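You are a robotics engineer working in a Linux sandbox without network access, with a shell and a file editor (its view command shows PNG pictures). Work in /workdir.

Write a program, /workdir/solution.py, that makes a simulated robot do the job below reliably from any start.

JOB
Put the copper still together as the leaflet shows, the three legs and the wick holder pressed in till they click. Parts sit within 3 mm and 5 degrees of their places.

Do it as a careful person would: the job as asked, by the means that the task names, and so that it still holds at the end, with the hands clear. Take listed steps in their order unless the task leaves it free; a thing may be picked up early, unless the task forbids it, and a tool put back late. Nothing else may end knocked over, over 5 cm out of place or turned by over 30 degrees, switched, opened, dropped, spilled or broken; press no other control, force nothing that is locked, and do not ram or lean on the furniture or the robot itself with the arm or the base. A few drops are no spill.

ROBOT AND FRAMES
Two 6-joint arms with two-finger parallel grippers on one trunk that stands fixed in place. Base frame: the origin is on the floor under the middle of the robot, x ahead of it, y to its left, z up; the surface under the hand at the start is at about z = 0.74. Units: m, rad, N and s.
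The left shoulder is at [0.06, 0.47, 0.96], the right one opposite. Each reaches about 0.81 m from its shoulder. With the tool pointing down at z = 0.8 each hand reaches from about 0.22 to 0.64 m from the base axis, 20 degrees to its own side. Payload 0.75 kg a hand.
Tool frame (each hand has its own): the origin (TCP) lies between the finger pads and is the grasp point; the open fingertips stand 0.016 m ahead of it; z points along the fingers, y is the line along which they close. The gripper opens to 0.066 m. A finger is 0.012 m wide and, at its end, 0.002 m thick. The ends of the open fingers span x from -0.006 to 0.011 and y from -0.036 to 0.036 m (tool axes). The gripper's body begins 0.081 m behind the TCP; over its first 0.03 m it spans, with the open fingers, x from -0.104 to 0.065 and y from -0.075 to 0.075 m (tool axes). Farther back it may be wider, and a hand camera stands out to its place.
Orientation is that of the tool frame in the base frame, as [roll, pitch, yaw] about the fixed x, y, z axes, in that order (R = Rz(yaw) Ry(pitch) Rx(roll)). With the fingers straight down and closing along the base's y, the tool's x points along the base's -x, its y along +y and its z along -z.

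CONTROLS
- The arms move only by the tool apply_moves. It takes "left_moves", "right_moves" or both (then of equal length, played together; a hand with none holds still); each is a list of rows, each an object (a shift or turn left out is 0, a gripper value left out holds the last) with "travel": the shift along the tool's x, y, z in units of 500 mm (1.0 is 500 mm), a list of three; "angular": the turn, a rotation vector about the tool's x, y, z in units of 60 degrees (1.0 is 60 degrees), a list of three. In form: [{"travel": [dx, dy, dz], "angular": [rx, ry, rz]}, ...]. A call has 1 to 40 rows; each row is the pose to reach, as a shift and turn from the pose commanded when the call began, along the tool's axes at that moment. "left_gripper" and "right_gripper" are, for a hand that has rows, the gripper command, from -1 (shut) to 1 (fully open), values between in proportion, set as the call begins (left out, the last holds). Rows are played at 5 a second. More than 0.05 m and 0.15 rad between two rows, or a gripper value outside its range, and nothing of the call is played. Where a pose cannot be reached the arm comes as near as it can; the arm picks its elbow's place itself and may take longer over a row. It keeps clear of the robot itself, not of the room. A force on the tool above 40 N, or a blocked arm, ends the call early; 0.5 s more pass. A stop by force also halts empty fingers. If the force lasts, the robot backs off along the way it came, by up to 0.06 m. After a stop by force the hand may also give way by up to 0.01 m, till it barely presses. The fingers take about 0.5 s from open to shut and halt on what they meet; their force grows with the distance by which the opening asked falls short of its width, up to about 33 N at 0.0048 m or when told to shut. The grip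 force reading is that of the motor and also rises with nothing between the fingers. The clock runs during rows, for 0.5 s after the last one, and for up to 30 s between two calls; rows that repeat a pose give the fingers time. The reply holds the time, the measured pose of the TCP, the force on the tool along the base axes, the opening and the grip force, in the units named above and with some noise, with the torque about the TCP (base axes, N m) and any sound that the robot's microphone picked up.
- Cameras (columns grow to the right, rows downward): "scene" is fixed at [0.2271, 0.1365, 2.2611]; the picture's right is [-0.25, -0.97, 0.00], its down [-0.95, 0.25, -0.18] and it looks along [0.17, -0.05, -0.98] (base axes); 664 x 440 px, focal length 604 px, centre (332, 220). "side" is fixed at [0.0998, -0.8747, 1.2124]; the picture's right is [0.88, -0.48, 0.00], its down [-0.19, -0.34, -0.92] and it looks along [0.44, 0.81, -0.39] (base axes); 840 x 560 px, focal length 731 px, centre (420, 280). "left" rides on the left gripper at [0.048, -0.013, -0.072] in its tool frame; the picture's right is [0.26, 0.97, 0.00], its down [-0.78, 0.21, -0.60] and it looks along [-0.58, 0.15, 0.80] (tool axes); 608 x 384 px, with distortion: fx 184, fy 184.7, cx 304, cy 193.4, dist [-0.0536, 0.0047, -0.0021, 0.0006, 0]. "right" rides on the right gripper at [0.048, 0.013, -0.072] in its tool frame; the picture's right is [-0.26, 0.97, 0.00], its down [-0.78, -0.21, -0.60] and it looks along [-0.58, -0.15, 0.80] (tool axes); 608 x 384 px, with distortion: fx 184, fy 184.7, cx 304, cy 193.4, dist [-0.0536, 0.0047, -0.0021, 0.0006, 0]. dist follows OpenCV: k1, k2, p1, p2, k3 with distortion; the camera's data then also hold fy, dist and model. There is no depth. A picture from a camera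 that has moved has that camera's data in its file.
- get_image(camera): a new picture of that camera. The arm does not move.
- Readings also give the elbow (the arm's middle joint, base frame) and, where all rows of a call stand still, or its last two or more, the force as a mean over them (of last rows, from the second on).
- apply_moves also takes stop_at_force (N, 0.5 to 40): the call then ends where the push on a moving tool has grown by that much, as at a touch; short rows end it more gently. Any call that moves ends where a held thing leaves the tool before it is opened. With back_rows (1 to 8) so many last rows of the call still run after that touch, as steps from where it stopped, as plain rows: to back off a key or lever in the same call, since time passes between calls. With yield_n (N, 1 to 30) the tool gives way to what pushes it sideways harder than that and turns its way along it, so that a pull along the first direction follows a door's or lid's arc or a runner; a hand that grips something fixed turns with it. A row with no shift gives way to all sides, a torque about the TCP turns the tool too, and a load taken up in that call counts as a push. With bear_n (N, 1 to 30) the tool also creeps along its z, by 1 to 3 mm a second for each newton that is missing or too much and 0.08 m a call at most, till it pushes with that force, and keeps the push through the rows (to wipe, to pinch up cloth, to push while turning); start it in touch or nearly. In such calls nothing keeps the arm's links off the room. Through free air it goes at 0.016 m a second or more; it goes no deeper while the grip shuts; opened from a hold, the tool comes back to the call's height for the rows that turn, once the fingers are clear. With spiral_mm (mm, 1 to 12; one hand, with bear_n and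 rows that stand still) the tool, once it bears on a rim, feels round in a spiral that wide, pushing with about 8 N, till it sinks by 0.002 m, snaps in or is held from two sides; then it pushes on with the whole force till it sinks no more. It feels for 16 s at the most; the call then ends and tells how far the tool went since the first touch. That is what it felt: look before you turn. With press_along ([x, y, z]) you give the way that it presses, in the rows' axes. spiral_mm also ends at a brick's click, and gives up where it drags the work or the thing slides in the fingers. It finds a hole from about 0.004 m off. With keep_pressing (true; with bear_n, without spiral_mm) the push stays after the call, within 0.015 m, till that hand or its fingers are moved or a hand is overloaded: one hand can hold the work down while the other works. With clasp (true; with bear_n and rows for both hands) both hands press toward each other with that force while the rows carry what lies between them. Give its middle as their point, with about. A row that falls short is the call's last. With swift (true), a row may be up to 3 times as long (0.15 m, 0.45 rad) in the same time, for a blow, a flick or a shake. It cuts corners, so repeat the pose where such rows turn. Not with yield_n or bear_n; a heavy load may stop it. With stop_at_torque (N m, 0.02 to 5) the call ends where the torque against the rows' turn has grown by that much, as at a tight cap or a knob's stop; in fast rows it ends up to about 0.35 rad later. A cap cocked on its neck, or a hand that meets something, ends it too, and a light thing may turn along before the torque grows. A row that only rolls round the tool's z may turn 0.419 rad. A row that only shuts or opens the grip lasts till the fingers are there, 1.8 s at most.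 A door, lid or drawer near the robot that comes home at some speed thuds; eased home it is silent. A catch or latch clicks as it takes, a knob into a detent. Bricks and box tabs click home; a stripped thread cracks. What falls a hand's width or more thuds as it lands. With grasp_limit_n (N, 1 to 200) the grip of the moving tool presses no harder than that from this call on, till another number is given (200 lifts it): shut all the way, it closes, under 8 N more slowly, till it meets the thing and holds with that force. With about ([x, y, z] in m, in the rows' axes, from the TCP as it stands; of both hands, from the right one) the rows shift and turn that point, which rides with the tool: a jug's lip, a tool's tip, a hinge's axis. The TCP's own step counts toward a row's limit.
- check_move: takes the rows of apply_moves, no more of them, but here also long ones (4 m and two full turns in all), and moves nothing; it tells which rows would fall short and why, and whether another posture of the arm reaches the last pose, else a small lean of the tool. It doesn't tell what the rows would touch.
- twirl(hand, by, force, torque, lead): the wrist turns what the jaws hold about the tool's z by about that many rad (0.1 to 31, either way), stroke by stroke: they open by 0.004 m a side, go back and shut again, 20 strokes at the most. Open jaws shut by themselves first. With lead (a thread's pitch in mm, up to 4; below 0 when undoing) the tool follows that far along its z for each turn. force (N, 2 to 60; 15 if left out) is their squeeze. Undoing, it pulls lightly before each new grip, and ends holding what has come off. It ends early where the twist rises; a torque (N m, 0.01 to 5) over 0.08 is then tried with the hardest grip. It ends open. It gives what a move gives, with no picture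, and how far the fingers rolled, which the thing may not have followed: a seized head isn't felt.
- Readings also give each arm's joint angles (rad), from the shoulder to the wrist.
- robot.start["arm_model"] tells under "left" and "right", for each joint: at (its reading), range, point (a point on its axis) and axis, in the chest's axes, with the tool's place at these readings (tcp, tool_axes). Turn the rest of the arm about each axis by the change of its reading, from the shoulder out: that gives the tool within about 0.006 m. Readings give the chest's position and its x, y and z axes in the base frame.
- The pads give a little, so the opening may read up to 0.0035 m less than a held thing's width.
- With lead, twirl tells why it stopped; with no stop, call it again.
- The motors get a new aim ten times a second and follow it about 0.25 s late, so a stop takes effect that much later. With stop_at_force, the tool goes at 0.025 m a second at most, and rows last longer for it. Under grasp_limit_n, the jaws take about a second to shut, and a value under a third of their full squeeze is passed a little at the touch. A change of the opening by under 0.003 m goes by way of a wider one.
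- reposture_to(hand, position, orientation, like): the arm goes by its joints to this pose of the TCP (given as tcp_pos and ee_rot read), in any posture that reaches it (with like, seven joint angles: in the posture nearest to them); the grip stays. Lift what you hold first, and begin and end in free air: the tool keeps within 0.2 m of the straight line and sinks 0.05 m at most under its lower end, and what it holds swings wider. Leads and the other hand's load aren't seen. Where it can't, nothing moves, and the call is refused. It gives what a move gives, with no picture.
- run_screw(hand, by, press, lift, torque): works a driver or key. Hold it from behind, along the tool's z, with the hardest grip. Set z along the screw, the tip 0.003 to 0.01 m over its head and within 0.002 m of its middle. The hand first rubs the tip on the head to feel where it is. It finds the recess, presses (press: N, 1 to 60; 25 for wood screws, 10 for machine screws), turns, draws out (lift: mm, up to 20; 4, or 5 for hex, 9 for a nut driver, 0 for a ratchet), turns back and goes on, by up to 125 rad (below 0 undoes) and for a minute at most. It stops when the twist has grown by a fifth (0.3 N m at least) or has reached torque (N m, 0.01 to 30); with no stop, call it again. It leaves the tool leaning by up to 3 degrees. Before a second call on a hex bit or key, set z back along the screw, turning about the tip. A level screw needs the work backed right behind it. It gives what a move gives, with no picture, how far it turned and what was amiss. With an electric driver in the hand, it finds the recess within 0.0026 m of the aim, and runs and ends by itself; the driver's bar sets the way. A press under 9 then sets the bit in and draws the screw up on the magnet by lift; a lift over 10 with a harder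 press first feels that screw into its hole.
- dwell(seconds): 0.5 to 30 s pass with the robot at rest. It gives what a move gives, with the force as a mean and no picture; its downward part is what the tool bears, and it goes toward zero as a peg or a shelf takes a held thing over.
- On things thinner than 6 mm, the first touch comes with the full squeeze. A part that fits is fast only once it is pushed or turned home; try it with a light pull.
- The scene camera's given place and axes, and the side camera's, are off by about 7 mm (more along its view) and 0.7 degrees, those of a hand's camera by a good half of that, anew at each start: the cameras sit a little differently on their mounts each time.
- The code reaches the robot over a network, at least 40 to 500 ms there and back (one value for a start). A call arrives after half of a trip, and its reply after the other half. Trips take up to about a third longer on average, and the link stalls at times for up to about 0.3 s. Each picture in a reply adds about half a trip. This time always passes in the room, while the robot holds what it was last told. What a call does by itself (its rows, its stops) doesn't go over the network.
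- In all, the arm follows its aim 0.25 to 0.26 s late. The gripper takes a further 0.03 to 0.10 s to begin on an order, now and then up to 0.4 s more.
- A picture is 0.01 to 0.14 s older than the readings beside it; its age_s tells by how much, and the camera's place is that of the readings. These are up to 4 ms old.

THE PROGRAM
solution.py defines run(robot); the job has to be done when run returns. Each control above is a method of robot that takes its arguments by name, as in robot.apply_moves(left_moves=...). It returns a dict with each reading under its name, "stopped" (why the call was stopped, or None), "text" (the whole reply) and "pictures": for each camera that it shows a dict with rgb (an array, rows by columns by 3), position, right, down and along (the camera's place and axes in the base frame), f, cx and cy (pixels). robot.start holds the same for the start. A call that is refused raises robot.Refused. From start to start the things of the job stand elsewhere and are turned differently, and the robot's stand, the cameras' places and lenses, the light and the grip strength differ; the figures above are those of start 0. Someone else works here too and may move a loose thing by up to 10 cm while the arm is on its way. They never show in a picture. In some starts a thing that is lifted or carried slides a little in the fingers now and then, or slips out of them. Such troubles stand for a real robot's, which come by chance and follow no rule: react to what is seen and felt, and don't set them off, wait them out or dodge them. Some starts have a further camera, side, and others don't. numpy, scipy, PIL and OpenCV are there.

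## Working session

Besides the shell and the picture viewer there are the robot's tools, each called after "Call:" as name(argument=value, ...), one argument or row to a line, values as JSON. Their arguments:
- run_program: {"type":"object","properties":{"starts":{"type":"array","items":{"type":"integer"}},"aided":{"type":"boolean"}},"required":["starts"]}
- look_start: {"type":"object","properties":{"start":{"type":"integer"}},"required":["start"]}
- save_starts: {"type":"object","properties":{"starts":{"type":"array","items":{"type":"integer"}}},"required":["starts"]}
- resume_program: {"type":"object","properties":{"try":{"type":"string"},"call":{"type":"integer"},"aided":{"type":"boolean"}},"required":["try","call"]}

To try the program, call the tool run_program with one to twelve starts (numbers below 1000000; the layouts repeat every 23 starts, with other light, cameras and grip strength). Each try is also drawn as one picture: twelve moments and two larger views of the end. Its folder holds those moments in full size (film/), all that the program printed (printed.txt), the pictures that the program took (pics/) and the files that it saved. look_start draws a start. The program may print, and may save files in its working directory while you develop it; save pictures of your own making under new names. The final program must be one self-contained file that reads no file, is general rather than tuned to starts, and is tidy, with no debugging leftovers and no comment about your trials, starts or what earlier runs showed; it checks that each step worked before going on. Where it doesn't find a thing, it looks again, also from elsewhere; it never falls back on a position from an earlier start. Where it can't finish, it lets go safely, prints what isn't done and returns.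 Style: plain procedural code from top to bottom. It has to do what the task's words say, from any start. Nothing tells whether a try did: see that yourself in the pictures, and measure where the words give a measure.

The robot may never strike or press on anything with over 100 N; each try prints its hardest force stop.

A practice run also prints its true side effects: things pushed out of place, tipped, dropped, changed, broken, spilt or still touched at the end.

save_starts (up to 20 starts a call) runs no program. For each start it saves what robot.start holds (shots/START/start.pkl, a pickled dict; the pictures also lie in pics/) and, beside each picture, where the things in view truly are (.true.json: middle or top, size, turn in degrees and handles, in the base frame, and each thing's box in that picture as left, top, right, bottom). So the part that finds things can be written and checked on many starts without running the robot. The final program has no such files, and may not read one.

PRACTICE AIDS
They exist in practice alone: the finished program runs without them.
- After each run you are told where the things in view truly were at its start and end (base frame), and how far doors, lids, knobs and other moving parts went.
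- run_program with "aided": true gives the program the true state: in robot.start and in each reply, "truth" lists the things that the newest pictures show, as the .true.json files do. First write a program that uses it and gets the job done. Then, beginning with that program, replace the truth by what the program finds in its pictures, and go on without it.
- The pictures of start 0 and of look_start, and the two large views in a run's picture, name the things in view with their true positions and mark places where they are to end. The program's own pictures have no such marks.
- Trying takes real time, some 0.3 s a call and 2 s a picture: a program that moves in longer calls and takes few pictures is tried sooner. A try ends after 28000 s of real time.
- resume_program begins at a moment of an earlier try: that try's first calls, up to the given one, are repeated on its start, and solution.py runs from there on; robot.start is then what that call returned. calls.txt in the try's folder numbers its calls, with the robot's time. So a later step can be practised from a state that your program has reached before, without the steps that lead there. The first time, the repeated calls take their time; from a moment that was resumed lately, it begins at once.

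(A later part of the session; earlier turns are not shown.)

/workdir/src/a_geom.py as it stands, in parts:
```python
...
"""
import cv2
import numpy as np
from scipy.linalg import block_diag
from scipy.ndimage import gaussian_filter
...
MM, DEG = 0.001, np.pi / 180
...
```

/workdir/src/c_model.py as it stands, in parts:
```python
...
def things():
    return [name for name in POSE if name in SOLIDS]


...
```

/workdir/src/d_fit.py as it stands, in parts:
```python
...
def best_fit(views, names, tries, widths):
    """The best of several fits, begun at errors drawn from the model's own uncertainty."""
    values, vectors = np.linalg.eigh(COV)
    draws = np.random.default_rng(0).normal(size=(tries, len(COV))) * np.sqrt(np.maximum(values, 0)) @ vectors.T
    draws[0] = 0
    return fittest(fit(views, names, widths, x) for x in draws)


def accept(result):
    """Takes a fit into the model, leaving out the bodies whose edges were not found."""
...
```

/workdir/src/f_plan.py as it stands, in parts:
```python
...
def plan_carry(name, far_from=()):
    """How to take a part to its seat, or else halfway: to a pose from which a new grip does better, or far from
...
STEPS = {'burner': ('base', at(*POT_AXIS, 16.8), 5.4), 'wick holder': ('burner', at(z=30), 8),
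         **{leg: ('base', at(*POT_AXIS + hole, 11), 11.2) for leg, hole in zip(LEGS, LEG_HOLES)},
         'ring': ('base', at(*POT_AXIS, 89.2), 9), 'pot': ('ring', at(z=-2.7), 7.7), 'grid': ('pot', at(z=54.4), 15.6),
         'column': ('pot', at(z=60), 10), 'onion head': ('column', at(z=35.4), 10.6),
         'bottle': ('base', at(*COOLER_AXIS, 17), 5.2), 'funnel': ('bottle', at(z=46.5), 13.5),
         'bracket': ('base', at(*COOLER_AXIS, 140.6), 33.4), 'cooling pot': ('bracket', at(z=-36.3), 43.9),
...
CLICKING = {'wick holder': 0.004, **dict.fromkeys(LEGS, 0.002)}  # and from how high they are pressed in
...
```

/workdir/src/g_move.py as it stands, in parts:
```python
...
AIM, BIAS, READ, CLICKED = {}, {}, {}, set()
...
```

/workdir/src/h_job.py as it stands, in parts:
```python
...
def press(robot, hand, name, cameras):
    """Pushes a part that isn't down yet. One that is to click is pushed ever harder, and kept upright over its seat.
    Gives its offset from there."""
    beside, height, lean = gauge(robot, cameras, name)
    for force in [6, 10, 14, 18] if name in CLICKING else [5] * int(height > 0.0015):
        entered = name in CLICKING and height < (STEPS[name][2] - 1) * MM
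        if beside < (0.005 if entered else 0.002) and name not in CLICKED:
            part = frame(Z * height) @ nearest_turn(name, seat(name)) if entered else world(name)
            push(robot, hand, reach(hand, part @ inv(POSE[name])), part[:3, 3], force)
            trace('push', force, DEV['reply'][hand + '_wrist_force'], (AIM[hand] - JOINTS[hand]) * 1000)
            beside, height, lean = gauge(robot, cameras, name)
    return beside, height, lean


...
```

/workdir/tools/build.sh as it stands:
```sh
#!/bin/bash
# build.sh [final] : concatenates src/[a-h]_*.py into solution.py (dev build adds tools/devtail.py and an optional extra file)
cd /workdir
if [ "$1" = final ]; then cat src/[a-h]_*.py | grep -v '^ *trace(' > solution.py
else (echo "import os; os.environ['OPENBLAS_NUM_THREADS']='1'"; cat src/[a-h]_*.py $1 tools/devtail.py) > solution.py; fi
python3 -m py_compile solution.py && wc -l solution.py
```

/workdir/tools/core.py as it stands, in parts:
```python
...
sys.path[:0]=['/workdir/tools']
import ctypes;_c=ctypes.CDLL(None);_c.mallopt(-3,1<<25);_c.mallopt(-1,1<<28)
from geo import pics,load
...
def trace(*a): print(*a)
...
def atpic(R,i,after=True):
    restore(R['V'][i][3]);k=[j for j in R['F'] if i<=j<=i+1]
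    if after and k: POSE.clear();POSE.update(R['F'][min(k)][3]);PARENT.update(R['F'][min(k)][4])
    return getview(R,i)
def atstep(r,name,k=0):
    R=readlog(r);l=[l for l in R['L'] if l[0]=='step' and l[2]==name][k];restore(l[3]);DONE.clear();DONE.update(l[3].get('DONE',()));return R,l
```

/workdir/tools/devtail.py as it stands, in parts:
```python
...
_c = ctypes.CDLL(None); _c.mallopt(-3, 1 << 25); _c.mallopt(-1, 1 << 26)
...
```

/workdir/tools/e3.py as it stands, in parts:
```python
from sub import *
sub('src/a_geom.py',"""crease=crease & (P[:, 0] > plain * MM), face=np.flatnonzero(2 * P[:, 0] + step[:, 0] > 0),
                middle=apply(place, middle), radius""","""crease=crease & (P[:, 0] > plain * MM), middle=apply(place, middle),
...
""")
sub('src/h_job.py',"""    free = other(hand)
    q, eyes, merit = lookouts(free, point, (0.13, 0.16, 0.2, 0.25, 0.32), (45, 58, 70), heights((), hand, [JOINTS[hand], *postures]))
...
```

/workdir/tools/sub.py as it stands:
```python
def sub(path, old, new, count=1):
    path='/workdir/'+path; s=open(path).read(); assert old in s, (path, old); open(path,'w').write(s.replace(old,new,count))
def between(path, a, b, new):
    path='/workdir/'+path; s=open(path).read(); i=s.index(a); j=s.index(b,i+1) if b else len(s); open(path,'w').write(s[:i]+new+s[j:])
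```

```bash
cd /workdir; cat > tools/y2.py <<'EOF'
import glob,re,sys
for f in sorted(glob.glob('/workdir/runs/02[5-9]*/trace.txt')+glob.glob('/workdir/runs/03*/trace.txt')):
    txt=open(f).read()
    for blk in re.split(r'(?=\[\d+ p\d+ \d+s\] STEP)',txt):
        m=re.match(r'\[.*?\] STEP (.*)',blk)
        if not m or not('leg' in m[1] or 'wick' in m[1]): continue
        ev=[]
        for l in blk.split('\n'):
            if ' down [' in l: ev.append('d%.1f'%float(l.split('down [')[1].split()[2]))
            elif ' push ' in l: ev.append('P'+l.split('push ')[1].split()[0])
            elif 'heard' in l: ev.append('*'+l.split('heard: ')[1][:4].upper())
            elif ' check ' in l and ev: ev.append('(%.1f)'%float(l.split('[')[2].split()[2]))
            elif ' shut ' in l: g=l.split()[-1]
        if ev and 'check' in blk: print(f[14:26],m[1][:6],g,' '.join(ev)[:150])
EOF
python3 tools/y2.py
```

```text
025_start116 wick h 22.1 d2.4 d0.8 d0.8 d0.8 (5.6) P6 (4.2) *SNAP P10 (0.4) (-0.4)
025_start116 first  21.6 d7.9 d1.3 d-1.5 (1.5) *SNAP P6 (-0.8) (0.1)
025_start116 second 22.1 d8.8 d1.6 d-1.7 (1.0) *SNAP P6 (0.1) (-0.0)
025_start116 third  21.8 d13.8 d10.1 d8.4 d8.3 (11.8) (13.9) (17.1) d9.1 d6.9 d1.5 d-0.8 (2.3) *SNAP P6 (0.0) (-0.1)
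025_start117 wick h 28.6 d2.5 d0.6 d0.6 d0.6 (5.5) P6 (3.8) *SNAP P10 (0.1) (0.1)
025_start117 first  28.9 d5.9 d-1.7 (1.1) *SNAP P6 (-0.1) (0.1)
025_start117 second 29.3 d11.5 d4.5 d-1.8 (0.9) *SNAP P6 (-0.1) (-0.0)
025_start117 third  29.8 d6.3 d-1.4 (1.5) *SNAP P6 (-0.6) (-0.0)
025_start119 wick h 33.0 d2.8 d1.5 d1.4 (6.3) P6 (5.1) *SNAP P10 (1.0) (-0.1)
025_start119 first  32.7 d11.9 d4.1 d0.6 d-1.2 (1.8) *SNAP P6 (0.2) (0.1)
025_start119 second 33.2 d8.2 d2.9 d-1.4 (1.7) *SNAP P6 (0.4) (-0.0)
025_start119 third  33.3 d9.2 d4.1 d-0.7 (2.2) *SNAP P6 (-0.1) (0.3)
025_start120 wick h 32.8 d2.5 d0.7 d0.5 (5.4) P6 (1.9) *SNAP P10 (-0.2) (-0.6)
025_start120 first  33.1 d12.2 d6.8 d1.3 d-0.9 (1.9) *SNAP P6 (-0.5) (-0.1)
025_start120 second 32.7 d10.0 d3.9 d-1.8 (1.1) *SNAP P6 (-0.3) (-0.4)
025_start120 third  33.1 d5.8 d0.1 (3.0) *SNAP P6 (-0.8) (-0.0)
025_start121 wick h 33.3 d2.2 d0.7 d0.8 d0.9 (6.0) P6 (4.5) *SNAP P10 (-0.2) (-0.3)
025_start121 first  33.2 d6.2 d0.4 (3.4) *SNAP P6 (-0.1) (-0.0)
025_start121 second 32.9 d2.7 d-1.4 (1.3) *SNAP P6 (-0.1) (-0.1)
025_start121 third  32.8 d7.1 d6.1 d1.2 d-2.2 (0.6) *SNAP P6 (-0.4) (-0.1)
025_start133 wick h 31.3 d3.3 d1.0 d0.4 (5.6) *SNAP P6 (0.4) (-0.4)
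025_start133 first  32.5 d12.9 d7.0 d1.3 d-0.7 (2.1) *SNAP P6 (-0.1) (0.1)
025_start133 second 32.1 d15.5 d10.7 d6.9 d1.6 d-0.5 (2.5) *SNAP P6 (-0.3) (-0.1)
025_start133 third  31.9 d7.4 d6.8 d6.4 (9.6) *SNAP P6 (-0.2) (-0.3)
025_start145 wick h 24.7 d2.8 d1.1 d1.0 d1.0 (6.1) P6 (2.5) P10 (0.5) P14 (0.2) P18 (-3.6) (0.1)
025_start145 first  25.0 d7.4 d7.6 d5.8 (7.7) *SNAP P6 (0.1) (-0.0)
025_start145 second 25.1 d10.8 d7.5 d7.2 d7.2 (10.2) P6 (1.0) *SNAP P10 (-0.0) (0.1)
025_start145 third  25.0 d6.6 d2.3 d0.9 d0.4 (3.2) *SNAP P6 (-0.3) (-0.2)
025_start150 wick h 32.6 d3.4 d2.1 d0.5 (5.5) P6 (3.4) *SNAP P10 (0.3) (0.0)
025_start150 first  33.5 d6.5 d-0.9 (2.2) *SNAP P6 (-0.3) (0.3)
025_start150 second 33.1 d8.1 d7.4 d1.8 d0.6 d-0.1 (2.7) *SNAP P6 (-0.4) (-0.0)
025_start150 third  33.3 d6.4 d-1.2 (1.7) *SNAP P6 (-0.5) (-0.0)
027_start115 wick h 29.9 d2.0 d0.1 (4.8) P6 (2.4) *SNAP P10 (-0.3) (-0.0)
027_start115 first  30.2 d12.8 d6.6 d-0.3 (2.5) *SNAP P6 (-0.3) (-0.1)
027_start115 second 30.1 d7.3 d-0.1 (2.6) *SNAP P6 (-0.2) (-0.1)
027_start115 third  29.7 d7.8 d5.8 d-0.7 (2.3) *SNAP P6 (-0.5) (-0.2)
027_start118 wick h 30.5 d2.3 d1.0 d0.6 d0.0 (4.9) P6 (4.1) *SNAP P10 (0.1) (-0.4)
027_start118 first  30.5 d3.7 d-2.4 (0.5) *SNAP P6 (-0.5) (0.1)
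027_start118 second 30.6 d12.7 d7.3 d1.9 d0.3 (3.1) *SNAP P6 (-0.5) (0.1)
027_start118 third  30.8 d6.2 d0.2 (3.3) *SNAP P6 (-0.6) (-0.0)
027_start123 wick h 32.5 d2.1 d1.2 d1.0 (6.2) P6 (4.8) *SNAP P10 (1.1) (-0.3)
027_start123 first  32.8 d7.2 d6.2 d0.2 (3.3) *SNAP P6 (-0.3) (-0.0)
027_start123 second 33.0 d7.3 d6.0 d0.6 d0.2 (3.2) *SNAP P6 (-0.4) (-0.3)
027_start123 third  32.8 d4.7 d-1.3 (1.6) *SNAP P6 (-0.5) (-0.1)
027_start124 wick h 32.7 d0.5 (5.8) P6 (3.9) *SNAP P10 (0.6) (-0.0)
027_start124 first  33.3 d8.3 d2.2 d-1.1 (1.4) *SNAP P6 (0.1) (-0.0)
027_start124 second 32.9 d9.6 d3.6 d-0.8 (1.9) *SNAP P6 (0.0) (-0.1)
027_start124 third  32.9 d7.7 d2.7 d1.5 d1.0 (3.7) *SNAP P6 (0.3) (0.2)
027_start125 wick h 33.1 d2.8 d1.6 d1.0 (5.5) P6 (4.1) *SNAP P10 (1.3) (-0.1)
027_start125 first  33.0 d9.4 d6.7 d-0.2 (2.8) *SNAP P6 (-0.1) (0.1)
027_start125 second 32.8 d9.9 d4.2 d-2.8 (0.2) *SNAP P6 (-0.6) (-0.2)
027_start125 third  33.0 d8.2 d1.7 d-1.1 (1.7) *SNAP P6 (-0.1) (0.1)
027_start126 wick h 33.2 d6.2 d1.4 d-0.0 (4.7) P6 (3.1) *SNAP P10 (-0.2) (0.1)
027_start126 first  33.1 d4.6 d-1.5 (1.5) *SNAP P6 (-0.0) (-0.0)
027_start126 second 33.0 d4.9 d-0.9 (2.1) *SNAP P6 (-0.4) (-0.1)
027_start126 third  33.7 d8.6 d6.5 d1.2 d0.8 d0.5 (3.2) *SNAP P6 (-0.3) (-0.3)
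027_start128 wick h 32.9 d12.1 d5.9 d2.6 d1.3 d1.5 (6.7) P6 (3.9) *SNAP P10 (0.7) (-0.1)
027_start128 first  33.4 d11.6 d7.9 d3.6 d-0.7 (2.0) *SNAP P6 (-0.0) (0.2)
027_start128 second 33.3 d8.4 d7.1 d2.3 d2.5 d1.4 (4.5) P6 (1.5) *SNAP P10 (0.2) (-0.0)
027_start128 third  32.8 d7.8 d0.6 d-1.6 (1.3) *SNAP P6 (-0.4) (-0.1)
027_start129 wick h 24.7 d3.4 d1.2 d1.3 d1.1 (5.9) *SNAP P6 (0.5) (-0.4)
027_start129 first  24.0 d5.0 d-2.2 (0.8) *SNAP P6 (-0.2) (-0.1)
027_start129 second 23.8 d2.9 d-2.1 (0.7) *SNAP P6 (-0.5) (-0.3)
027_start129 third  23.8 d-2.6 (0.5) *SNAP P6 (-0.7) (-0.6)
028_start130 wick h 33.3 d1.6 d1.1 d0.8 (6.1) P6 (5.3) P10 (3.6) *SNAP P14 (0.3) (-0.1)
028_start130 first  33.2 d7.1 d6.6 d-1.9 (0.9) *SNAP P6 (-0.2) (-0.1)
028_start130 second 33.1 d7.1 d-1.0 (2.0) *SNAP P6 (-0.3) (-0.1)
028_start130 third  33.2 d6.4 d6.3 d0.2 (3.4) *SNAP P6 (-0.1) (-0.4)
028_start131 wick h 32.9 d4.7 d0.9 d0.7 d0.7 (5.4) *SNAP P6 (1.7) (-0.4)
028_start131 first  32.8 d7.5 d6.4 d2.1 d0.0 (3.0) *SNAP P6 (-0.3) (-0.1)
028_start131 second 32.7 d6.3 d0.8 d-0.9 (2.1) *SNAP P6 (-0.4) (-0.1)
028_start131 third  32.9 d8.5 d7.4 d7.1 (9.9) *SNAP P6 (-0.2) (-0.0)
028_start132 wick h 32.3 d3.6 d0.5 d0.6 d0.4 (5.3) P6 (4.3) P10 (4.1) *SNAP P14 (1.6) (-0.0)
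028_start132 first  31.5 d15.0 d16.7 (19.9) (20.2) (20.3) (19.7) d11.7 d8.3 d7.4 d7.0 (10.1) P6 (3.9) *SNAP P10 (-0.0) (0.2)
028_start132 second 32.6 d13.1 d6.1 d-1.4 (1.5) *SNAP P6 (0.0) (-0.0)
028_start132 third  32.3 d6.4 d-1.4 (1.6) *SNAP P6 (-0.1) (0.1)
028_start134 wick h 30.6 d6.6 d3.6 d2.7 d1.5 (6.6) P6 (5.1) *SNAP P10 (1.9) (0.2)
028_start134 first  30.9 d9.2 d3.5 d-1.5 (1.0) *SNAP P6 (-0.3) (-0.0)
028_start134 second 31.2 d12.2 d7.4 d7.5 d2.7 d0.7 d0.4 (3.2) *SNAP P6 (-0.1) (-0.1)
028_start134 third  30.7 d8.0 d7.5 d4.3 d1.8 d0.6 d0.1 (3.1) *SNAP P6 (-0.1) (0.1)
028_start135 wick h 32.8 d2.1 d1.4 d1.2 (6.3) P6 (4.8) *SNAP P10 (1.1) (0.0)
028_start135 first  33.0 d8.8 d6.7 d1.4 d-0.6 (2.0) *SNAP P6 (-0.1) (0.0)
028_start135 second 32.8 d13.0 d7.3 d1.0 d-1.2 (1.3) *SNAP P6 (0.0) (-0.1)
028_start135 third  32.7 d12.1 d8.2 d6.9 d6.4 (9.9) P6 (2.2) *SNAP P10 (-0.2) (-0.1)
028_start136 wick h 22.2 d3.6 d1.7 d1.5 d1.3 (5.7) P6 (4.8) P10 (2.3) P14 (0.1) P18 (-1.2) (-0.5)
028_start136 first  21.8 d8.6 d1.7 d-1.9 (1.0) *SNAP P6 (-0.7) (-0.1)
028_start136 second 21.7 d6.2 d-2.3 (0.9) *SNAP P6 (-1.7) (0.0)
028_start136 third  21.5 d2.4 d-1.1 (1.6) *SNAP P6 (-0.3) (-0.0)
028_start137 wick h 32.5 d1.8 d0.7 d0.3 (5.6) P6 (3.9) *SNAP P10 (0.0) (-0.1)
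028_start137 first  33.2 d6.8 d2.3 d0.5 (3.4) *SNAP P6 (-0.9) (-0.1)
028_start137 second 33.1 d12.7 d6.8 d6.1 d0.5 d-2.0 (1.2) *SNAP P6 (-0.2) (0.1)
028_start137 third  33.1 d6.2 d6.2 d1.1 d0.8 d0.6 (3.4) *SNAP P6 (-0.4) (-0.0)
028_start138 wick h 31.2 d3.0 d1.1 d1.0 d0.8 (5.5) *SNAP P6 (1.2) (0.3)
028_start138 first  31.3 d10.6 d6.8 d1.2 d-0.4 (2.2) *SNAP P6 (-0.1) (-0.0)
028_start138 second 30.8 d5.9 d-1.1 (1.5) *SNAP P6 (-0.8) (-0.2)
028_start138 third  30.8 d7.1 d-0.6 (2.5) *SNAP P6 (-0.3) (0.2)
030_start135 wick h 33.1 d4.5 d2.1 d0.2 (4.2) P6 (3.4) *SNAP P10 (0.1) (-0.1)
030_start135 first  32.7 d9.6 d1.9 d-1.1 (0.8) P6 (-0.1) P10 (0.0) P14 (-0.1) P18 (-0.1) (0.3) (0.5) P6 (-0.2) P10 (0.1) P14 (0.1) P18 (0.0) (0.3) (0.7) P6 (0.1) P10 (0.2) P14
030_start135 second 32.7 d8.5 d1.3 d-0.8 (1.0) *SNAP P6 (0.0) (-0.1)
030_start135 third  32.7 d8.1 d-0.7 (1.1) *SNAP P6 (0.1) (-0.1)
030_start139 wick h 33.0 d4.1 d3.6 d1.1 (5.3) P6 (4.1) *SNAP P10 (1.4) (-0.2)
030_start139 first  33.1 d9.3 d7.3 d7.0 (9.1) P6 (2.6) *SNAP P10 (-0.5) (0.0)
030_start139 second 33.4 d8.6 d7.2 d0.7 (2.5) *SNAP P6 (-0.3) (-0.1)
030_start139 third  33.0 d12.8 d7.4 d1.8 d-0.1 (2.1) *SNAP P6 (-0.7) (0.0)
030_start140 wick h 31.0 d2.9 d2.5 d2.1 (5.9) P6 (4.1) *SNAP P10 (0.6) (0.2)
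030_start140 first  30.8 d8.7 d3.0 d-1.2 (0.6) *SNAP P6 (-0.3) (0.1)
030_start140 second 30.8 d11.3 d4.3 d-1.2 (0.9) *SNAP P6 (-0.2) (-0.1)
030_start140 third  30.6 d8.4 d2.3 d2.1 *SNAP d-2.0 (-0.3) (0.0)
030_start141 wick h 32.9 d7.9 d3.5 d1.5 d1.6 d1.4 (5.3) P6 (4.8) P10 (2.2) *SNAP P14 (-0.4) (-0.3)
030_start141 first  32.8 d8.1 d2.5 d-0.9 (1.1) *SNAP P6 (-0.3) (0.0)
030_start141 second 33.3 d12.3 d7.4 d0.7 (2.7) *SNAP P6 (-0.3) (-0.2)
030_start141 third  33.3 d8.2 d2.4 d-0.2 (1.9) *SNAP P6 (-0.3) (-0.0)
030_start142 wick h 33.3 d6.5 d3.0 d2.1 d2.0 (6.1) P6 (3.8) *SNAP P10 (0.2) (-0.1)
030_start142 first  33.1 d8.5 d2.3 d0.6 (2.5) *SNAP P6 (-0.2) (-0.1)
030_start142 second 33.3 d7.4 d1.4 d-0.4 (1.7) *SNAP P6 (-0.4) (-0.3)
030_start142 third  33.1 d10.2 d7.6 d4.6 d2.6 d2.3 d2.1 (4.1) *SNAP P6 (-0.1) (0.0)
030_start143 wick h 28.7 d3.6 d2.1 d2.0 d1.8 (5.7) P6 (4.0) *SNAP P10 (0.2) (-0.7)
030_start143 first  28.4 d9.1 d2.4 d0.1 (1.8) *SNAP P6 (-0.2) (0.1)
030_start143 second 29.4 d15.5 d17.1 d12.8 d10.5 d8.4 d7.5 d4.0 d1.9 d1.5 d0.4 (2.0) *SNAP P6 (-0.1) (-0.3)
030_start143 third  29.0 d8.1 d0.1 (2.0) *SNAP P6 (-0.4) (-0.2)
030_start144 wick h 22.2 *SNAP d-3.0 (0.9) (-0.3)
030_start144 first  21.9 d9.9 d3.4 d-0.8 (1.1) *SNAP P6 (-0.1) (-0.1)
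030_start144 second 22.4 d8.1 d1.7 d-1.1 (0.9) *SNAP P6 (-0.7) (-0.1)
030_start144 third  22.8 d10.7 d6.1 d1.0 (2.7) *SNAP P6 (-0.6) (-0.2)
030_start146 wick h 33.4 d3.5 d1.5 d1.4 d0.8 (4.6) P6 (3.2) *SNAP P10 (-0.7) (-0.3)
030_start146 first  33.0 d8.1 d3.5 d0.9 (3.1) *SNAP P6 (-0.1) (0.0)
030_start146 second 33.3 d9.2 d3.9 d-0.4 (1.7) *SNAP P6 (-0.8) (-0.0)
030_start146 third  32.9 d7.7 d1.7 d-1.4 (1.0) *SNAP P6 (-0.4) (-0.1)
032_start140 wick h 31.0 d6.6 d2.9 d1.8 d1.7 (5.4) P6 (4.2) P10 (3.1) *SNAP P14 (-0.2) (-0.1)
032_start140 first  31.1 d12.1 d8.4 d3.7 d-0.5 (1.4) *SNAP P6 (-0.4) (0.0)
032_start140 second 31.1 d11.3 d7.5 d1.0 (3.1) *SNAP P6 (-0.4) (-0.3)
032_start140 third  31.3 d3.5 d-0.3 (1.4) *SNAP P6 (-0.6) (-0.3)
032_start147 wick h 20.7 d0.4 (4.5) P6 (2.8) *SNAP P10 (-2.9) (0.2)
032_start147 first  20.6 d9.2 d4.2 d-0.5 (0.7) P6 (0.6) P10 (0.5) P14 (0.4) P18 (-17.3) (-11.6) (-6.6) *POP' d0.6
032_start147 first  21.2 d8.2 d0.7 (2.8) *SNAP P6 (0.4) (-0.1)
032_start147 second 21.4 d11.3 d8.6 d4.6 d0.3 (2.2) *SNAP P6 (0.5) (-0.1)
032_start147 third  21.3 d8.8 d7.8 d4.6 d1.5 d-0.6 (1.4) *SNAP P6 (-0.3) (0.1)
032_start148 wick h 32.1 d9.7 d3.7 d2.7 d2.5 (6.0) P6 (4.5) *SNAP P10 (0.5) (-0.1)
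032_start148 first  32.0 d9.0 d4.3 d0.3 (2.3) *SNAP P6 (-0.0) (0.2)
032_start148 second 31.6 d7.7 d0.8 (2.4) *SNAP P6 (-0.9) (-0.3)
032_start148 third  31.8 d0.4 (2.1) *SNAP P6 (-0.1) (0.1)
032_start149 wick h 32.7 d3.2 d1.8 d1.8 d1.3 (5.3) P6 (4.3) *SNAP P10 (-0.2) (0.1)
032_start149 first  33.0 d10.9 d8.1 d7.9 d2.7 d0.5 (2.4) *SNAP P6 (-0.2) (-0.0)
032_start149 second 33.2 d7.9 d2.4 d0.2 (2.3) *SNAP P6 (0.1) (0.1)
032_start149 third  32.9 d10.2 d7.9 d7.6 d-0.2 (1.6) *SNAP P6 (-0.3) (-0.1)
032_start151 wick h 27.9 d8.5 d3.0 d2.1 d1.8 (5.6) P6 (4.3) *SNAP P10 (0.3) (0.1)
032_start151 first  27.8 d12.2 d9.2 d8.7 d7.8 (10.0) *SNAP P6 (-0.3) (0.0)
032_start151 second 27.9 d7.7 d2.0 d2.1 d1.6 (4.1) *SNAP P6 (0.1) (0.0)
032_start151 third  27.9 d11.9 d5.4 d0.7 (2.2) *SNAP P6 (-0.6) (-0.1)
032_start152 wick h 33.0 d4.2 d3.6 d3.6 (7.8) P6 (4.6) *SNAP P10 (0.5) (-0.5)
032_start152 first  33.0 d8.1 d2.3 d0.4 (2.4) *SNAP P6 (-0.3) (-0.3)
032_start152 second 32.9 d6.7 d0.4 (2.4) *SNAP P6 (-0.6) (-0.2)
032_start152 third  33.2 d25.1 d24.7 (11.2) (11.3) (11.4) (12.2) (13.5) (11.5) d8.6 d8.6 (11.4) (11.5) (11.0) (10.8) (15.1) d3.0 d-1.0 (0.6) *SNAP P6 (-0.5) (-0.4)
032_start153 wick h 32.5 d9.6 d3.2 d0.5 (4.6) P6 (3.6) *SNAP P10 (0.1) (-0.4)
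032_start153 first  32.7 d7.8 d1.2 d-1.1 (0.7) *SNAP P6 (-0.6) (-0.1)
032_start153 second 32.8 d5.4 d-0.0 (1.8) *SNAP P6 (-0.8) (-0.0)
032_start153 third  32.9 d11.7 d5.2 d0.2 (2.3) *SNAP P6 (-0.6) (-0.0)
032_start154 wick h 33.3 d3.1 d3.0 d2.0 (5.8) P6 (4.2) *SNAP P10 (0.4) (0.0)
032_start154 first  32.6 d6.8 d0.6 (2.4) *SNAP P6 (-0.2) (-0.1)
032_start154 second 33.9 d7.5 d7.9 d4.5 d1.9 d-0.4 (1.7) *SNAP P6 (0.0) (0.0)
032_start154 third  32.6 d9.0 d8.3 d8.0 (10.2) *SNAP P6 (-0.1) (-0.2)
```

```bash
cd /workdir/tools; cat > e4.py <<'EOF'
from sub import *
sub('src/h_job.py','''    for force in [6, 10, 14, 18] if name in CLICKING else [5] * int(height > 0.0015):
        entered = name in CLICKING and height < (STEPS[name][2] - 1) * MM
        if beside < (0.005 if entered else 0.002) and name not in CLICKED:
''','''    for force in [6, 10, 14, 18] if name in CLICKING else [5] * int(height > 0.0015):
        if name in CLICKED or force > 14 and height < 0.0015:
            break
        entered = name in CLICKING and height < (STEPS[name][2] - 1) * MM
        if beside < (0.005 if entered else 0.002):
''')
EOF
python3 e4.py
cat > x9.py <<'EOF'
import sys,time
src=open('core.py').read()
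if 'nomall' in sys.argv: src=src.replace("import ctypes;_c=ctypes.CDLL(None);_c.mallopt(-3,1<<25);_c.mallopt(-1,1<<28)","")
exec(src)
if 'cv1' in sys.argv: cv2.setNumThreads(1)
trace=lambda *a:None
R,l=atstep('030_start140','pipe',1)
t=time.time();c=time.process_time();p=plan_carry('pipe');print('plan',round(time.time()-t,2),round(time.process_time()-c,2),end=' ')
t=time.time();c=time.process_time()
for i in range(150,160):
    v=atpic(R,i,False);accept(best_fit([v],things(),2,(6,3)))
print('fit',round(time.time()-t,2),round(time.process_time()-c,2))
EOF
echo dev; OPENBLAS_NUM_THREADS=1 python3 x9.py cv1; echo nomall; OPENBLAS_NUM_THREADS=1 python3 x9.py nomall cv1; echo plain; env -u OPENBLAS_NUM_THREADS python3 x9.py nomall; echo plain x4; for i in 1 2 3 4; do env -u OPENBLAS_NUM_THREADS python3 x9.py nomall & done; wait; echo dev x4;  for i in 1 2 3 4; do OPENBLAS_NUM_THREADS=1 python3 x9.py cv1 & done; wait; env | grep -i thread
```

```text
dev
plan 2.35 2.33 fit 1.26 1.25
nomall
plan 2.32 2.31 fit 1.32 1.3
plain
plan 2.19 2.16 fit 1.29 2.49
plain x4
plan 4.11 2.22 fit 9.74 4.89
plan 4.67 2.19 fit 11.82 6.08
plan 4.87 2.17 fit 11.84 6.24
plan 4.55 2.1 fit 12.22 6.53
dev x4
plan 4.48 2.18 fit 2.66 1.3
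plan 4.49 2.24 fit 2.66 1.29
plan 4.58 2.23 fit 2.66 1.28
plan 4.41 2.14 fit 2.63 1.29
```

```bash
cd /workdir/tools; export OPENBLAS_NUM_THREADS=1; cat > e5.py <<'EOF'
from sub import *
sub('src/a_geom.py','''"""
import cv2
''','''"""
import os

os.environ.setdefault('OPENBLAS_NUM_THREADS', '1')  # the matrices are small, so more threads only cost time

import cv2
''')
EOF
python3 e5.py; cd ..; rm -rf src_v26; cp -r src src_v26; tools/build.sh final; python3 tools/lint.py; grep -n -E "trace|DEV|open\(" solution.py; python3 -c "
import time;t=time.time();import solution;print(time.time()-t)"; cp solution.py final_v26.py.txt
```

```text
2254 solution.py
unused top []
2255 lines; >130: []
43:    return w if R.trace() > 2.9999 else cv2.Rodrigues(np.ascontiguousarray(R))[0][:, 0]
4.056139945983887
```

Call:
run_program(
  starts=[155,156,157,158,159,160,161,162],
)

```text
start 155: the program ran to its end; ended at 1052 s after 747 calls; force stops 0; side effects: none; picture: runs/033_start155/film.png
truly, at the start (base frame, m): still base middle [0.407, 0.17, 0.827], turned -43.0 degrees; spirit burner middle [0.528, 0.592, 0.764], turned 74.0 degrees; pot ring middle [0.375, 0.512, 0.759], turned -90.0 degrees; copper pot middle [0.37, 0.383, 0.783], turned -90.0 degrees; herb grid middle [0.532, 0.487, 0.761], turned 157.0 degrees; herb column middle [0.49, 0.375, 0.771], turned -90.0 degrees; onion head middle [0.427, -0.205, 0.774], turned -173.0 degrees; catch bottle middle [0.598, -0.288, 0.778], turned 18.0 degrees; porcelain funnel middle [0.492, -0.301, 0.766], turned 122.0 degrees; cooler bracket middle [0.346, -0.08, 0.764], turned 3.0 degrees; cooling pot middle [0.301, -0.278, 0.787], turned -85.0 degrees; cooling coil middle [0.531, -0.031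, 0.788], turned -36.0 degrees; swan neck pipe middle [0.579, -0.173, 0.787], turned -83.0 degrees; thermometer middle [0.667, 0.56, 0.751], turned -25.0 degrees; wick holder middle [0.621, 0.403, 0.762], turned 141.0 degrees; stand leg middle [0.59, 0.545, 0.793], turned -90.0 degrees
truly, at the end (base frame, m): still base middle [0.407, 0.171, 0.827], turned -43.0 degrees; spirit burner middle [0.356, 0.212, 0.777], turned -8.0 degrees; pot ring middle [0.357, 0.213, 0.833], turned -163.0 degrees; copper pot middle [0.357, 0.213, 0.862], turned -112.0 degrees; herb grid middle [0.358, 0.213, 0.894], turned 155.0 degrees; herb column middle [0.357, 0.214, 0.91], turned -111.0 degrees; onion head middle [0.357, 0.214, 0.95], turned -55.0 degrees; catch bottle middle [0.463, 0.114, 0.788], turned -15.0 degrees; porcelain funnel middle [0.461, 0.114, 0.822], turned 59.0 degrees; cooler bracket middle [0.472, 0.123, 0.896], turned -43.0 degrees; cooling pot middle [0.463, 0.114, 0.884], turned 42.0 degrees; cooling coil middle [0.462, 0.113, 0.903], turned -49.0 degrees; swan neck pipe middle [0.41, 0.163, 0.973], turned -44.0 degrees; thermometer middle [0.357, 0.213, 1.007], turned -79.0 degrees; wick holder middle [0.356, 0.212, 0.802], turned 107.0 degrees; stand leg middle [0.37, 0.17, 0.796], turned -154.0 degrees

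start 156: the program ran to its end; ended at 979 s after 500 calls; force stops 0; side effects: still head on the floor; picture: runs/033_start156/film.png
truly, at the start (base frame, m): still base middle [0.582, 0.093, 0.827], turned -89.0 degrees; spirit burner middle [0.435, 0.237, 0.759], turned 16.0 degrees; pot ring middle [0.425, 0.462, 0.759], turned -90.0 degrees; copper pot middle [0.554, 0.446, 0.783], turned 33.0 degrees; herb grid middle [0.447, 0.122, 0.753], turned 178.0 degrees; herb column middle [0.765, 0.389, 0.763], turned 12.0 degrees; onion head middle [0.426, 0.02, 0.766], turned 118.0 degrees; catch bottle middle [0.402, -0.221, 0.778], turned 119.0 degrees; porcelain funnel middle [0.492, -0.314, 0.766], turned -9.0 degrees; cooler bracket middle [0.373, -0.14, 0.763], turned -89.0 degrees; cooling pot middle [0.705, -0.162, 0.779], turned -3.0 degrees; cooling coil middle [0.53, -0.216, 0.792], turned 64.0 degrees; swan neck pipe middle [0.645, -0.205, 0.787], turned -90.0 degrees; thermometer middle [0.383, 0.111, 0.751], turned 84.0 degrees; wick holder middle [0.331, 0.328, 0.754], turned -66.0 degrees; stand leg middle [0.64, 0.495, 0.793], turned -90.0 degrees
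truly, at the end (base frame, m): still base middle [0.581, 0.094, 0.827], turned -89.0 degrees; spirit burner middle [0.575, 0.159, 0.777], turned 48.0 degrees; pot ring middle [0.576, 0.158, 0.833], turned -88.0 degrees; copper pot middle [0.577, 0.158, 0.862], turned 3.0 degrees; herb grid middle [0.577, 0.158, 0.894], turned 106.0 degrees; herb column middle [0.576, 0.158, 0.91], turned -7.0 degrees; onion head middle [0.273, -0.021, 0.023], turned 156.0 degrees; catch bottle middle [0.402, -0.221, 0.778], turned 119.0 degrees; porcelain funnel middle [0.492, -0.314, 0.766], turned -9.0 degrees; cooler bracket middle [0.373, -0.14, 0.763], turned -89.0 degrees; cooling pot middle [0.705, -0.162, 0.779], turned -3.0 degrees; cooling coil middle [0.53, -0.216, 0.792], turned 64.0 degrees; swan neck pipe middle [0.645, -0.205, 0.787], turned -90.0 degrees; thermometer middle [0.383, 0.111, 0.751], turned 84.0 degrees; wick holder middle [0.575, 0.159, 0.802], turned -114.0 degrees; stand leg middle [0.554, 0.12, 0.796], turned -138.0 degrees
Not in place: onion head, bottle, funnel, bracket, cooling pot, coil, pipe, thermometer

start 157: the program ran to its end; ended at 1123 s after 670 calls; force stops 0; side effects: none; picture: runs/033_start157/film.png
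truly, at the start (base frame, m): still base middle [0.534, 0.035, 0.827], turned -96.0 degrees; spirit burner middle [0.512, 0.477, 0.767], turned 43.0 degrees; pot ring middle [0.383, 0.43, 0.759], turned -93.0 degrees; copper pot middle [0.31, 0.302, 0.783], turned 164.0 degrees; herb grid middle [0.472, 0.277, 0.761], turned 44.0 degrees; herb column middle [0.395, 0.144, 0.763], turned -81.0 degrees; onion head middle [0.319, 0.052, 0.766], turned -65.0 degrees; catch bottle middle [0.659, -0.192, 0.77], turned 14.0 degrees; porcelain funnel middle [0.38, -0.297, 0.766], turned 153.0 degrees; cooler bracket middle [0.37, -0.071, 0.755], turned -57.0 degrees; cooling pot middle [0.508, -0.276, 0.787], turned -173.0 degrees; cooling coil middle [0.327, -0.396, 0.789], turned -41.0 degrees; swan neck pipe middle [0.595, -0.255, 0.787], turned -90.0 degrees; thermometer middle [0.573, 0.226, 0.752], turned -176.0 degrees; wick holder middle [0.676, 0.331, 0.754], turned 167.0 degrees; stand leg middle [0.599, 0.45, 0.793], turned -93.0 degrees
truly, at the end (base frame, m): still base middle [0.533, 0.036, 0.827], turned -96.0 degrees; spirit burner middle [0.536, 0.102, 0.777], turned 6.0 degrees; pot ring middle [0.537, 0.101, 0.833], turned -96.0 degrees; copper pot middle [0.537, 0.101, 0.862], turned 167.0 degrees; herb grid middle [0.538, 0.101, 0.894], turned 118.0 degrees; herb column middle [0.537, 0.101, 0.91], turned -67.0 degrees; onion head middle [0.537, 0.101, 0.95], turned -40.0 degrees; catch bottle middle [0.522, -0.043, 0.788], turned 28.0 degrees; porcelain funnel middle [0.522, -0.042, 0.822], turned 140.0 degrees; cooler bracket middle [0.535, -0.044, 0.896], turned -96.0 degrees; cooling pot middle [0.523, -0.043, 0.884], turned -168.0 degrees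; cooling coil middle [0.522, -0.043, 0.903], turned 63.0 degrees; swan neck pipe middle [0.529, 0.029, 0.973], turned -96.0 degrees; thermometer middle [0.536, 0.101, 1.007], turned -173.0 degrees; wick holder middle [0.536, 0.102, 0.802], turned 89.0 degrees; stand leg middle [0.51, 0.066, 0.796], turned -135.0 degrees

start 158: the program ran to its end; ended at 1024 s after 727 calls; force stops 0; side effects: none; picture: runs/033_start158/film.png
truly, at the start (base frame, m): still base middle [0.521, 0.116, 0.827], turned -102.0 degrees; spirit burner middle [0.749, 0.398, 0.759], turned 121.0 degrees; pot ring middle [0.391, 0.482, 0.759], turned -91.0 degrees; copper pot middle [0.33, 0.084, 0.775], turned -22.0 degrees; herb grid middle [0.351, 0.2, 0.753], turned 41.0 degrees; herb column middle [0.509, 0.396, 0.771], turned -83.0 degrees; onion head middle [0.349, -0.278, 0.774], turned -99.0 degrees; catch bottle middle [0.312, -0.037, 0.77], turned 110.0 degrees; porcelain funnel middle [0.367, -0.205, 0.766], turned 109.0 degrees; cooler bracket middle [0.389, -0.12, 0.763], turned 88.0 degrees; cooling pot middle [0.5, -0.2, 0.787], turned 167.0 degrees; cooling coil middle [0.391, -0.425, 0.784], turned 135.0 degrees; swan neck pipe middle [0.601, -0.204, 0.787], turned -91.0 degrees; thermometer middle [0.381, 0.282, 0.755], turned 1.0 degrees; wick holder middle [0.473, 0.336, 0.762], turned -84.0 degrees; stand leg middle [0.606, 0.512, 0.793], turned -91.0 degrees
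truly, at the end (base frame, m): still base middle [0.52, 0.116, 0.827], turned -102.0 degrees; spirit burner middle [0.529, 0.181, 0.777], turned 129.0 degrees; pot ring middle [0.53, 0.181, 0.833], turned -102.0 degrees; copper pot middle [0.53, 0.18, 0.862], turned -4.0 degrees; herb grid middle [0.531, 0.18, 0.894], turned -2.0 degrees; herb column middle [0.53, 0.181, 0.91], turned -106.0 degrees; onion head middle [0.529, 0.181, 0.95], turned -80.0 degrees; catch bottle middle [0.5, 0.038, 0.788], turned 137.0 degrees; porcelain funnel middle [0.501, 0.038, 0.822], turned -144.0 degrees; cooler bracket middle [0.513, 0.036, 0.896], turned -102.0 degrees; cooling pot middle [0.5, 0.04, 0.884], turned -163.0 degrees; cooling coil middle [0.499, 0.039, 0.903], turned -46.0 degrees; swan neck pipe middle [0.514, 0.11, 0.973], turned -102.0 degrees; thermometer middle [0.529, 0.181, 1.007], turned 115.0 degrees; wick holder middle [0.529, 0.181, 0.802], turned -146.0 degrees; stand leg middle [0.5, 0.148, 0.796], turned -82.0 degrees

start 159: the program ran to its end; ended at 1040 s after 717 calls; force stops 0; side effects: none; picture: runs/033_start159/film.png
truly, at the start (base frame, m): still base middle [0.399, 0.002, 0.827], turned -7.0 degrees; spirit burner middle [0.439, 0.259, 0.767], turned -138.0 degrees; pot ring middle [0.317, 0.312, 0.759], turned -91.0 degrees; copper pot middle [0.326, 0.186, 0.783], turned 82.0 degrees; herb grid middle [0.444, 0.163, 0.761], turned -52.0 degrees; herb column middle [0.701, 0.387, 0.763], turned -65.0 degrees; onion head middle [0.471, -0.296, 0.774], turned -68.0 degrees; catch bottle middle [0.281, -0.117, 0.77], turned -98.0 degrees; porcelain funnel middle [0.543, -0.132, 0.758], turned 147.0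 degrees; cooler bracket middle [0.384, -0.491, 0.755], turned 116.0 degrees; cooling pot middle [0.354, -0.142, 0.779], turned 180.0 degrees; cooling coil middle [0.316, -0.311, 0.792], turned 99.0 degrees; swan neck pipe middle [0.541, -0.3, 0.787], turned -89.0 degrees; thermometer middle [0.594, 0.242, 0.751], turned 127.0 degrees; wick holder middle [0.346, 0.458, 0.754], turned 24.0 degrees; stand leg middle [0.532, 0.341, 0.793], turned -91.0 degrees
truly, at the end (base frame, m): still base middle [0.487, 0.007, 0.827], turned -8.0 degrees; spirit burner middle [0.422, 0.012, 0.777], turned -155.0 degrees; pot ring middle [0.423, 0.011, 0.833], turned -128.0 degrees; copper pot middle [0.423, 0.011, 0.862], turned 84.0 degrees; herb grid middle [0.423, 0.01, 0.894], turned -51.0 degrees; herb column middle [0.423, 0.011, 0.91], turned -105.0 degrees; onion head middle [0.422, 0.011, 0.95], turned -18.0 degrees; catch bottle middle [0.565, -0.008, 0.788], turned 63.0 degrees; porcelain funnel middle [0.565, -0.009, 0.822], turned 178.0 degrees; cooler bracket middle [0.567, 0.005, 0.896], turned -8.0 degrees; cooling pot middle [0.565, -0.008, 0.884], turned -89.0 degrees; cooling coil middle [0.565, -0.008, 0.903], turned -9.0 degrees; swan neck pipe middle [0.494, 0.001, 0.973], turned -8.0 degrees; thermometer middle [0.423, 0.011, 1.007], turned 88.0 degrees; wick holder middle [0.422, 0.012, 0.802], turned 26.0 degrees; stand leg middle [0.457, -0.015, 0.796], turned -128.0 degrees

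start 160: the program ran to its end; ended at 1148 s after 704 calls; force stops 0; side effects: none; picture: runs/033_start160/film.png
truly, at the start (base frame, m): still base middle [0.549, 0.046, 0.827], turned -91.0 degrees; spirit burner middle [0.548, 0.499, 0.763], turned -154.0 degrees; pot ring middle [0.425, 0.412, 0.759], turned -90.0 degrees; copper pot middle [0.553, 0.342, 0.783], turned -154.0 degrees; herb grid middle [0.733, 0.319, 0.753], turned -157.0 degrees; herb column middle [0.392, 0.117, 0.763], turned -66.0 degrees; onion head middle [0.423, -0.075, 0.766], turned -14.0 degrees; catch bottle middle [0.346, -0.036, 0.77], turned 153.0 degrees; porcelain funnel middle [0.376, -0.349, 0.766], turned -95.0 degrees; cooler bracket middle [0.366, -0.179, 0.763], turned -2.0 degrees; cooling pot middle [0.562, -0.148, 0.787], turned -6.0 degrees; cooling coil middle [0.623, -0.449, 0.784], turned -40.0 degrees; swan neck pipe middle [0.645, -0.255, 0.787], turned -90.0 degrees; thermometer middle [0.511, 0.219, 0.751], turned 51.0 degrees; wick holder middle [0.43, 0.304, 0.762], turned -136.0 degrees; stand leg middle [0.64, 0.445, 0.793], turned -90.0 degrees
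truly, at the end (base frame, m): still base middle [0.549, 0.046, 0.827], turned -91.0 degrees; spirit burner middle [0.546, 0.112, 0.777], turned 125.0 degrees; pot ring middle [0.547, 0.111, 0.833], turned -91.0 degrees; copper pot middle [0.547, 0.111, 0.862], turned -175.0 degrees; herb grid middle [0.547, 0.112, 0.894], turned -139.0 degrees; herb column middle [0.547, 0.111, 0.91], turned -39.0 degrees; onion head middle [0.547, 0.111, 0.95], turned 2.0 degrees; catch bottle middle [0.543, -0.034, 0.788], turned 122.0 degrees; porcelain funnel middle [0.542, -0.034, 0.822], turned -35.0 degrees; cooler bracket middle [0.557, -0.034, 0.896], turned -91.0 degrees; cooling pot middle [0.544, -0.033, 0.884], turned -6.0 degrees; cooling coil middle [0.545, -0.033, 0.903], turned -32.0 degrees; swan neck pipe middle [0.545, 0.039, 0.973], turned -91.0 degrees; thermometer middle [0.546, 0.111, 1.007], turned 29.0 degrees; wick holder middle [0.546, 0.112, 0.802], turned -153.0 degrees; stand leg middle [0.524, 0.074, 0.796], turned -132.0 degrees

start 161: the program ran to its end; ended at 986 s after 670 calls; force stops 0; side effects: none; picture: runs/033_start161/film.png
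truly, at the start (base frame, m): still base middle [0.532, 0.051, 0.827], turned -87.0 degrees; spirit burner middle [0.506, 0.468, 0.767], turned 143.0 degrees; pot ring middle [0.368, 0.41, 0.759], turned -91.0 degrees; copper pot middle [0.327, 0.292, 0.783], turned -165.0 degrees; herb grid middle [0.712, 0.418, 0.753], turned 160.0 degrees; herb column middle [0.507, 0.246, 0.771], turned -96.0 degrees; onion head middle [0.369, -0.402, 0.771], turned -87.0 degrees; catch bottle middle [0.59, -0.433, 0.758], turned 3.0 degrees; porcelain funnel middle [0.325, -0.145, 0.766], turned 175.0 degrees; cooler bracket middle [0.343, 0.123, 0.755], turned -58.0 degrees; cooling pot middle [0.507, -0.231, 0.787], turned 141.0 degrees; cooling coil middle [0.357, -0.023, 0.784], turned -49.0 degrees; swan neck pipe middle [0.584, -0.26, 0.787], turned -91.0 degrees; thermometer middle [0.366, 0.508, 0.751], turned -19.0 degrees; wick holder middle [0.49, 0.391, 0.762], turned -176.0 degrees; stand leg middle [0.584, 0.439, 0.793], turned -91.0 degrees
truly, at the end (base frame, m): still base middle [0.531, 0.051, 0.827], turned -87.0 degrees; spirit burner middle [0.524, 0.116, 0.777], turned 95.0 degrees; pot ring middle [0.524, 0.116, 0.833], turned -87.0 degrees; copper pot middle [0.525, 0.116, 0.862], turned -162.0 degrees; herb grid middle [0.525, 0.115, 0.894], turned 162.0 degrees; herb column middle [0.525, 0.116, 0.91], turned -103.0 degrees; onion head middle [0.525, 0.116, 0.95], turned 96.0 degrees; catch bottle middle [0.532, -0.029, 0.788], turned 26.0 degrees; porcelain funnel middle [0.531, -0.029, 0.822], turned -173.0 degrees; cooler bracket middle [0.544, -0.028, 0.896], turned -87.0 degrees; cooling pot middle [0.531, -0.03, 0.884], turned 154.0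 degrees; cooling coil middle [0.529, -0.029, 0.903], turned -47.0 degrees; swan neck pipe middle [0.527, 0.043, 0.973], turned -89.0 degrees; thermometer middle [0.525, 0.115, 1.007], turned 22.0 degrees; wick holder middle [0.524, 0.116, 0.802], turned 156.0 degrees; stand leg middle [0.504, 0.077, 0.796], turned 172.0 degrees

start 162: the program ran to its end; ended at 1303 s after 793 calls; force stops 0; side effects: none; picture: runs/033_start162/film.png
truly, at the start (base frame, m): still base middle [0.409, 0.047, 0.827], turned -45.0 degrees; spirit burner middle [0.279, 0.301, 0.759], turned -145.0 degrees; pot ring middle [0.375, 0.412, 0.759], turned -90.0 degrees; copper pot middle [0.391, 0.258, 0.783], turned 157.0 degrees; herb grid middle [0.533, 0.409, 0.761], turned -169.0 degrees; herb column middle [0.52, 0.243, 0.771], turned 148.0 degrees; onion head middle [0.52, -0.206, 0.774], turned 103.0 degrees; catch bottle middle [0.575, -0.435, 0.77], turned -135.0 degrees; porcelain funnel middle [0.481, -0.375, 0.766], turned -34.0 degrees; cooler bracket middle [0.312, -0.163, 0.763], turned -85.0 degrees; cooling pot middle [0.384, -0.411, 0.779], turned 61.0 degrees; cooling coil middle [0.677, -0.335, 0.784], turned 131.0 degrees; swan neck pipe middle [0.584, -0.256, 0.787], turned -92.0 degrees; thermometer middle [0.754, 0.358, 0.751], turned -80.0 degrees; wick holder middle [0.643, 0.294, 0.752], turned 89.0 degrees; stand leg middle [0.59, 0.445, 0.793], turned -90.0 degrees
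truly, at the end (base frame, m): still base middle [0.41, 0.049, 0.827], turned -45.0 degrees; spirit burner middle [0.361, 0.091, 0.777], turned 171.0 degrees; pot ring middle [0.362, 0.092, 0.833], turned -165.0 degrees; copper pot middle [0.362, 0.091, 0.862], turned 142.0 degrees; herb grid middle [0.362, 0.091, 0.894], turned 156.0 degrees; herb column middle [0.362, 0.091, 0.91], turned 113.0 degrees; onion head middle [0.363, 0.092, 0.95], turned 158.0 degrees; catch bottle middle [0.464, -0.01, 0.788], turned -105.0 degrees; porcelain funnel middle [0.465, -0.01, 0.822], turned 1.0 degrees; cooler bracket middle [0.474, -0.001, 0.896], turned -45.0 degrees; cooling pot middle [0.464, -0.011, 0.884], turned 125.0 degrees; cooling coil middle [0.464, -0.012, 0.903], turned 166.0 degrees; swan neck pipe middle [0.413, 0.039, 0.973], turned -46.0 degrees; thermometer middle [0.362, 0.091, 1.007], turned -106.0 degrees; wick holder middle [0.361, 0.091, 0.802], turned -157.0 degrees; stand leg middle [0.373, 0.049, 0.796], turned -145.0 degrees
```

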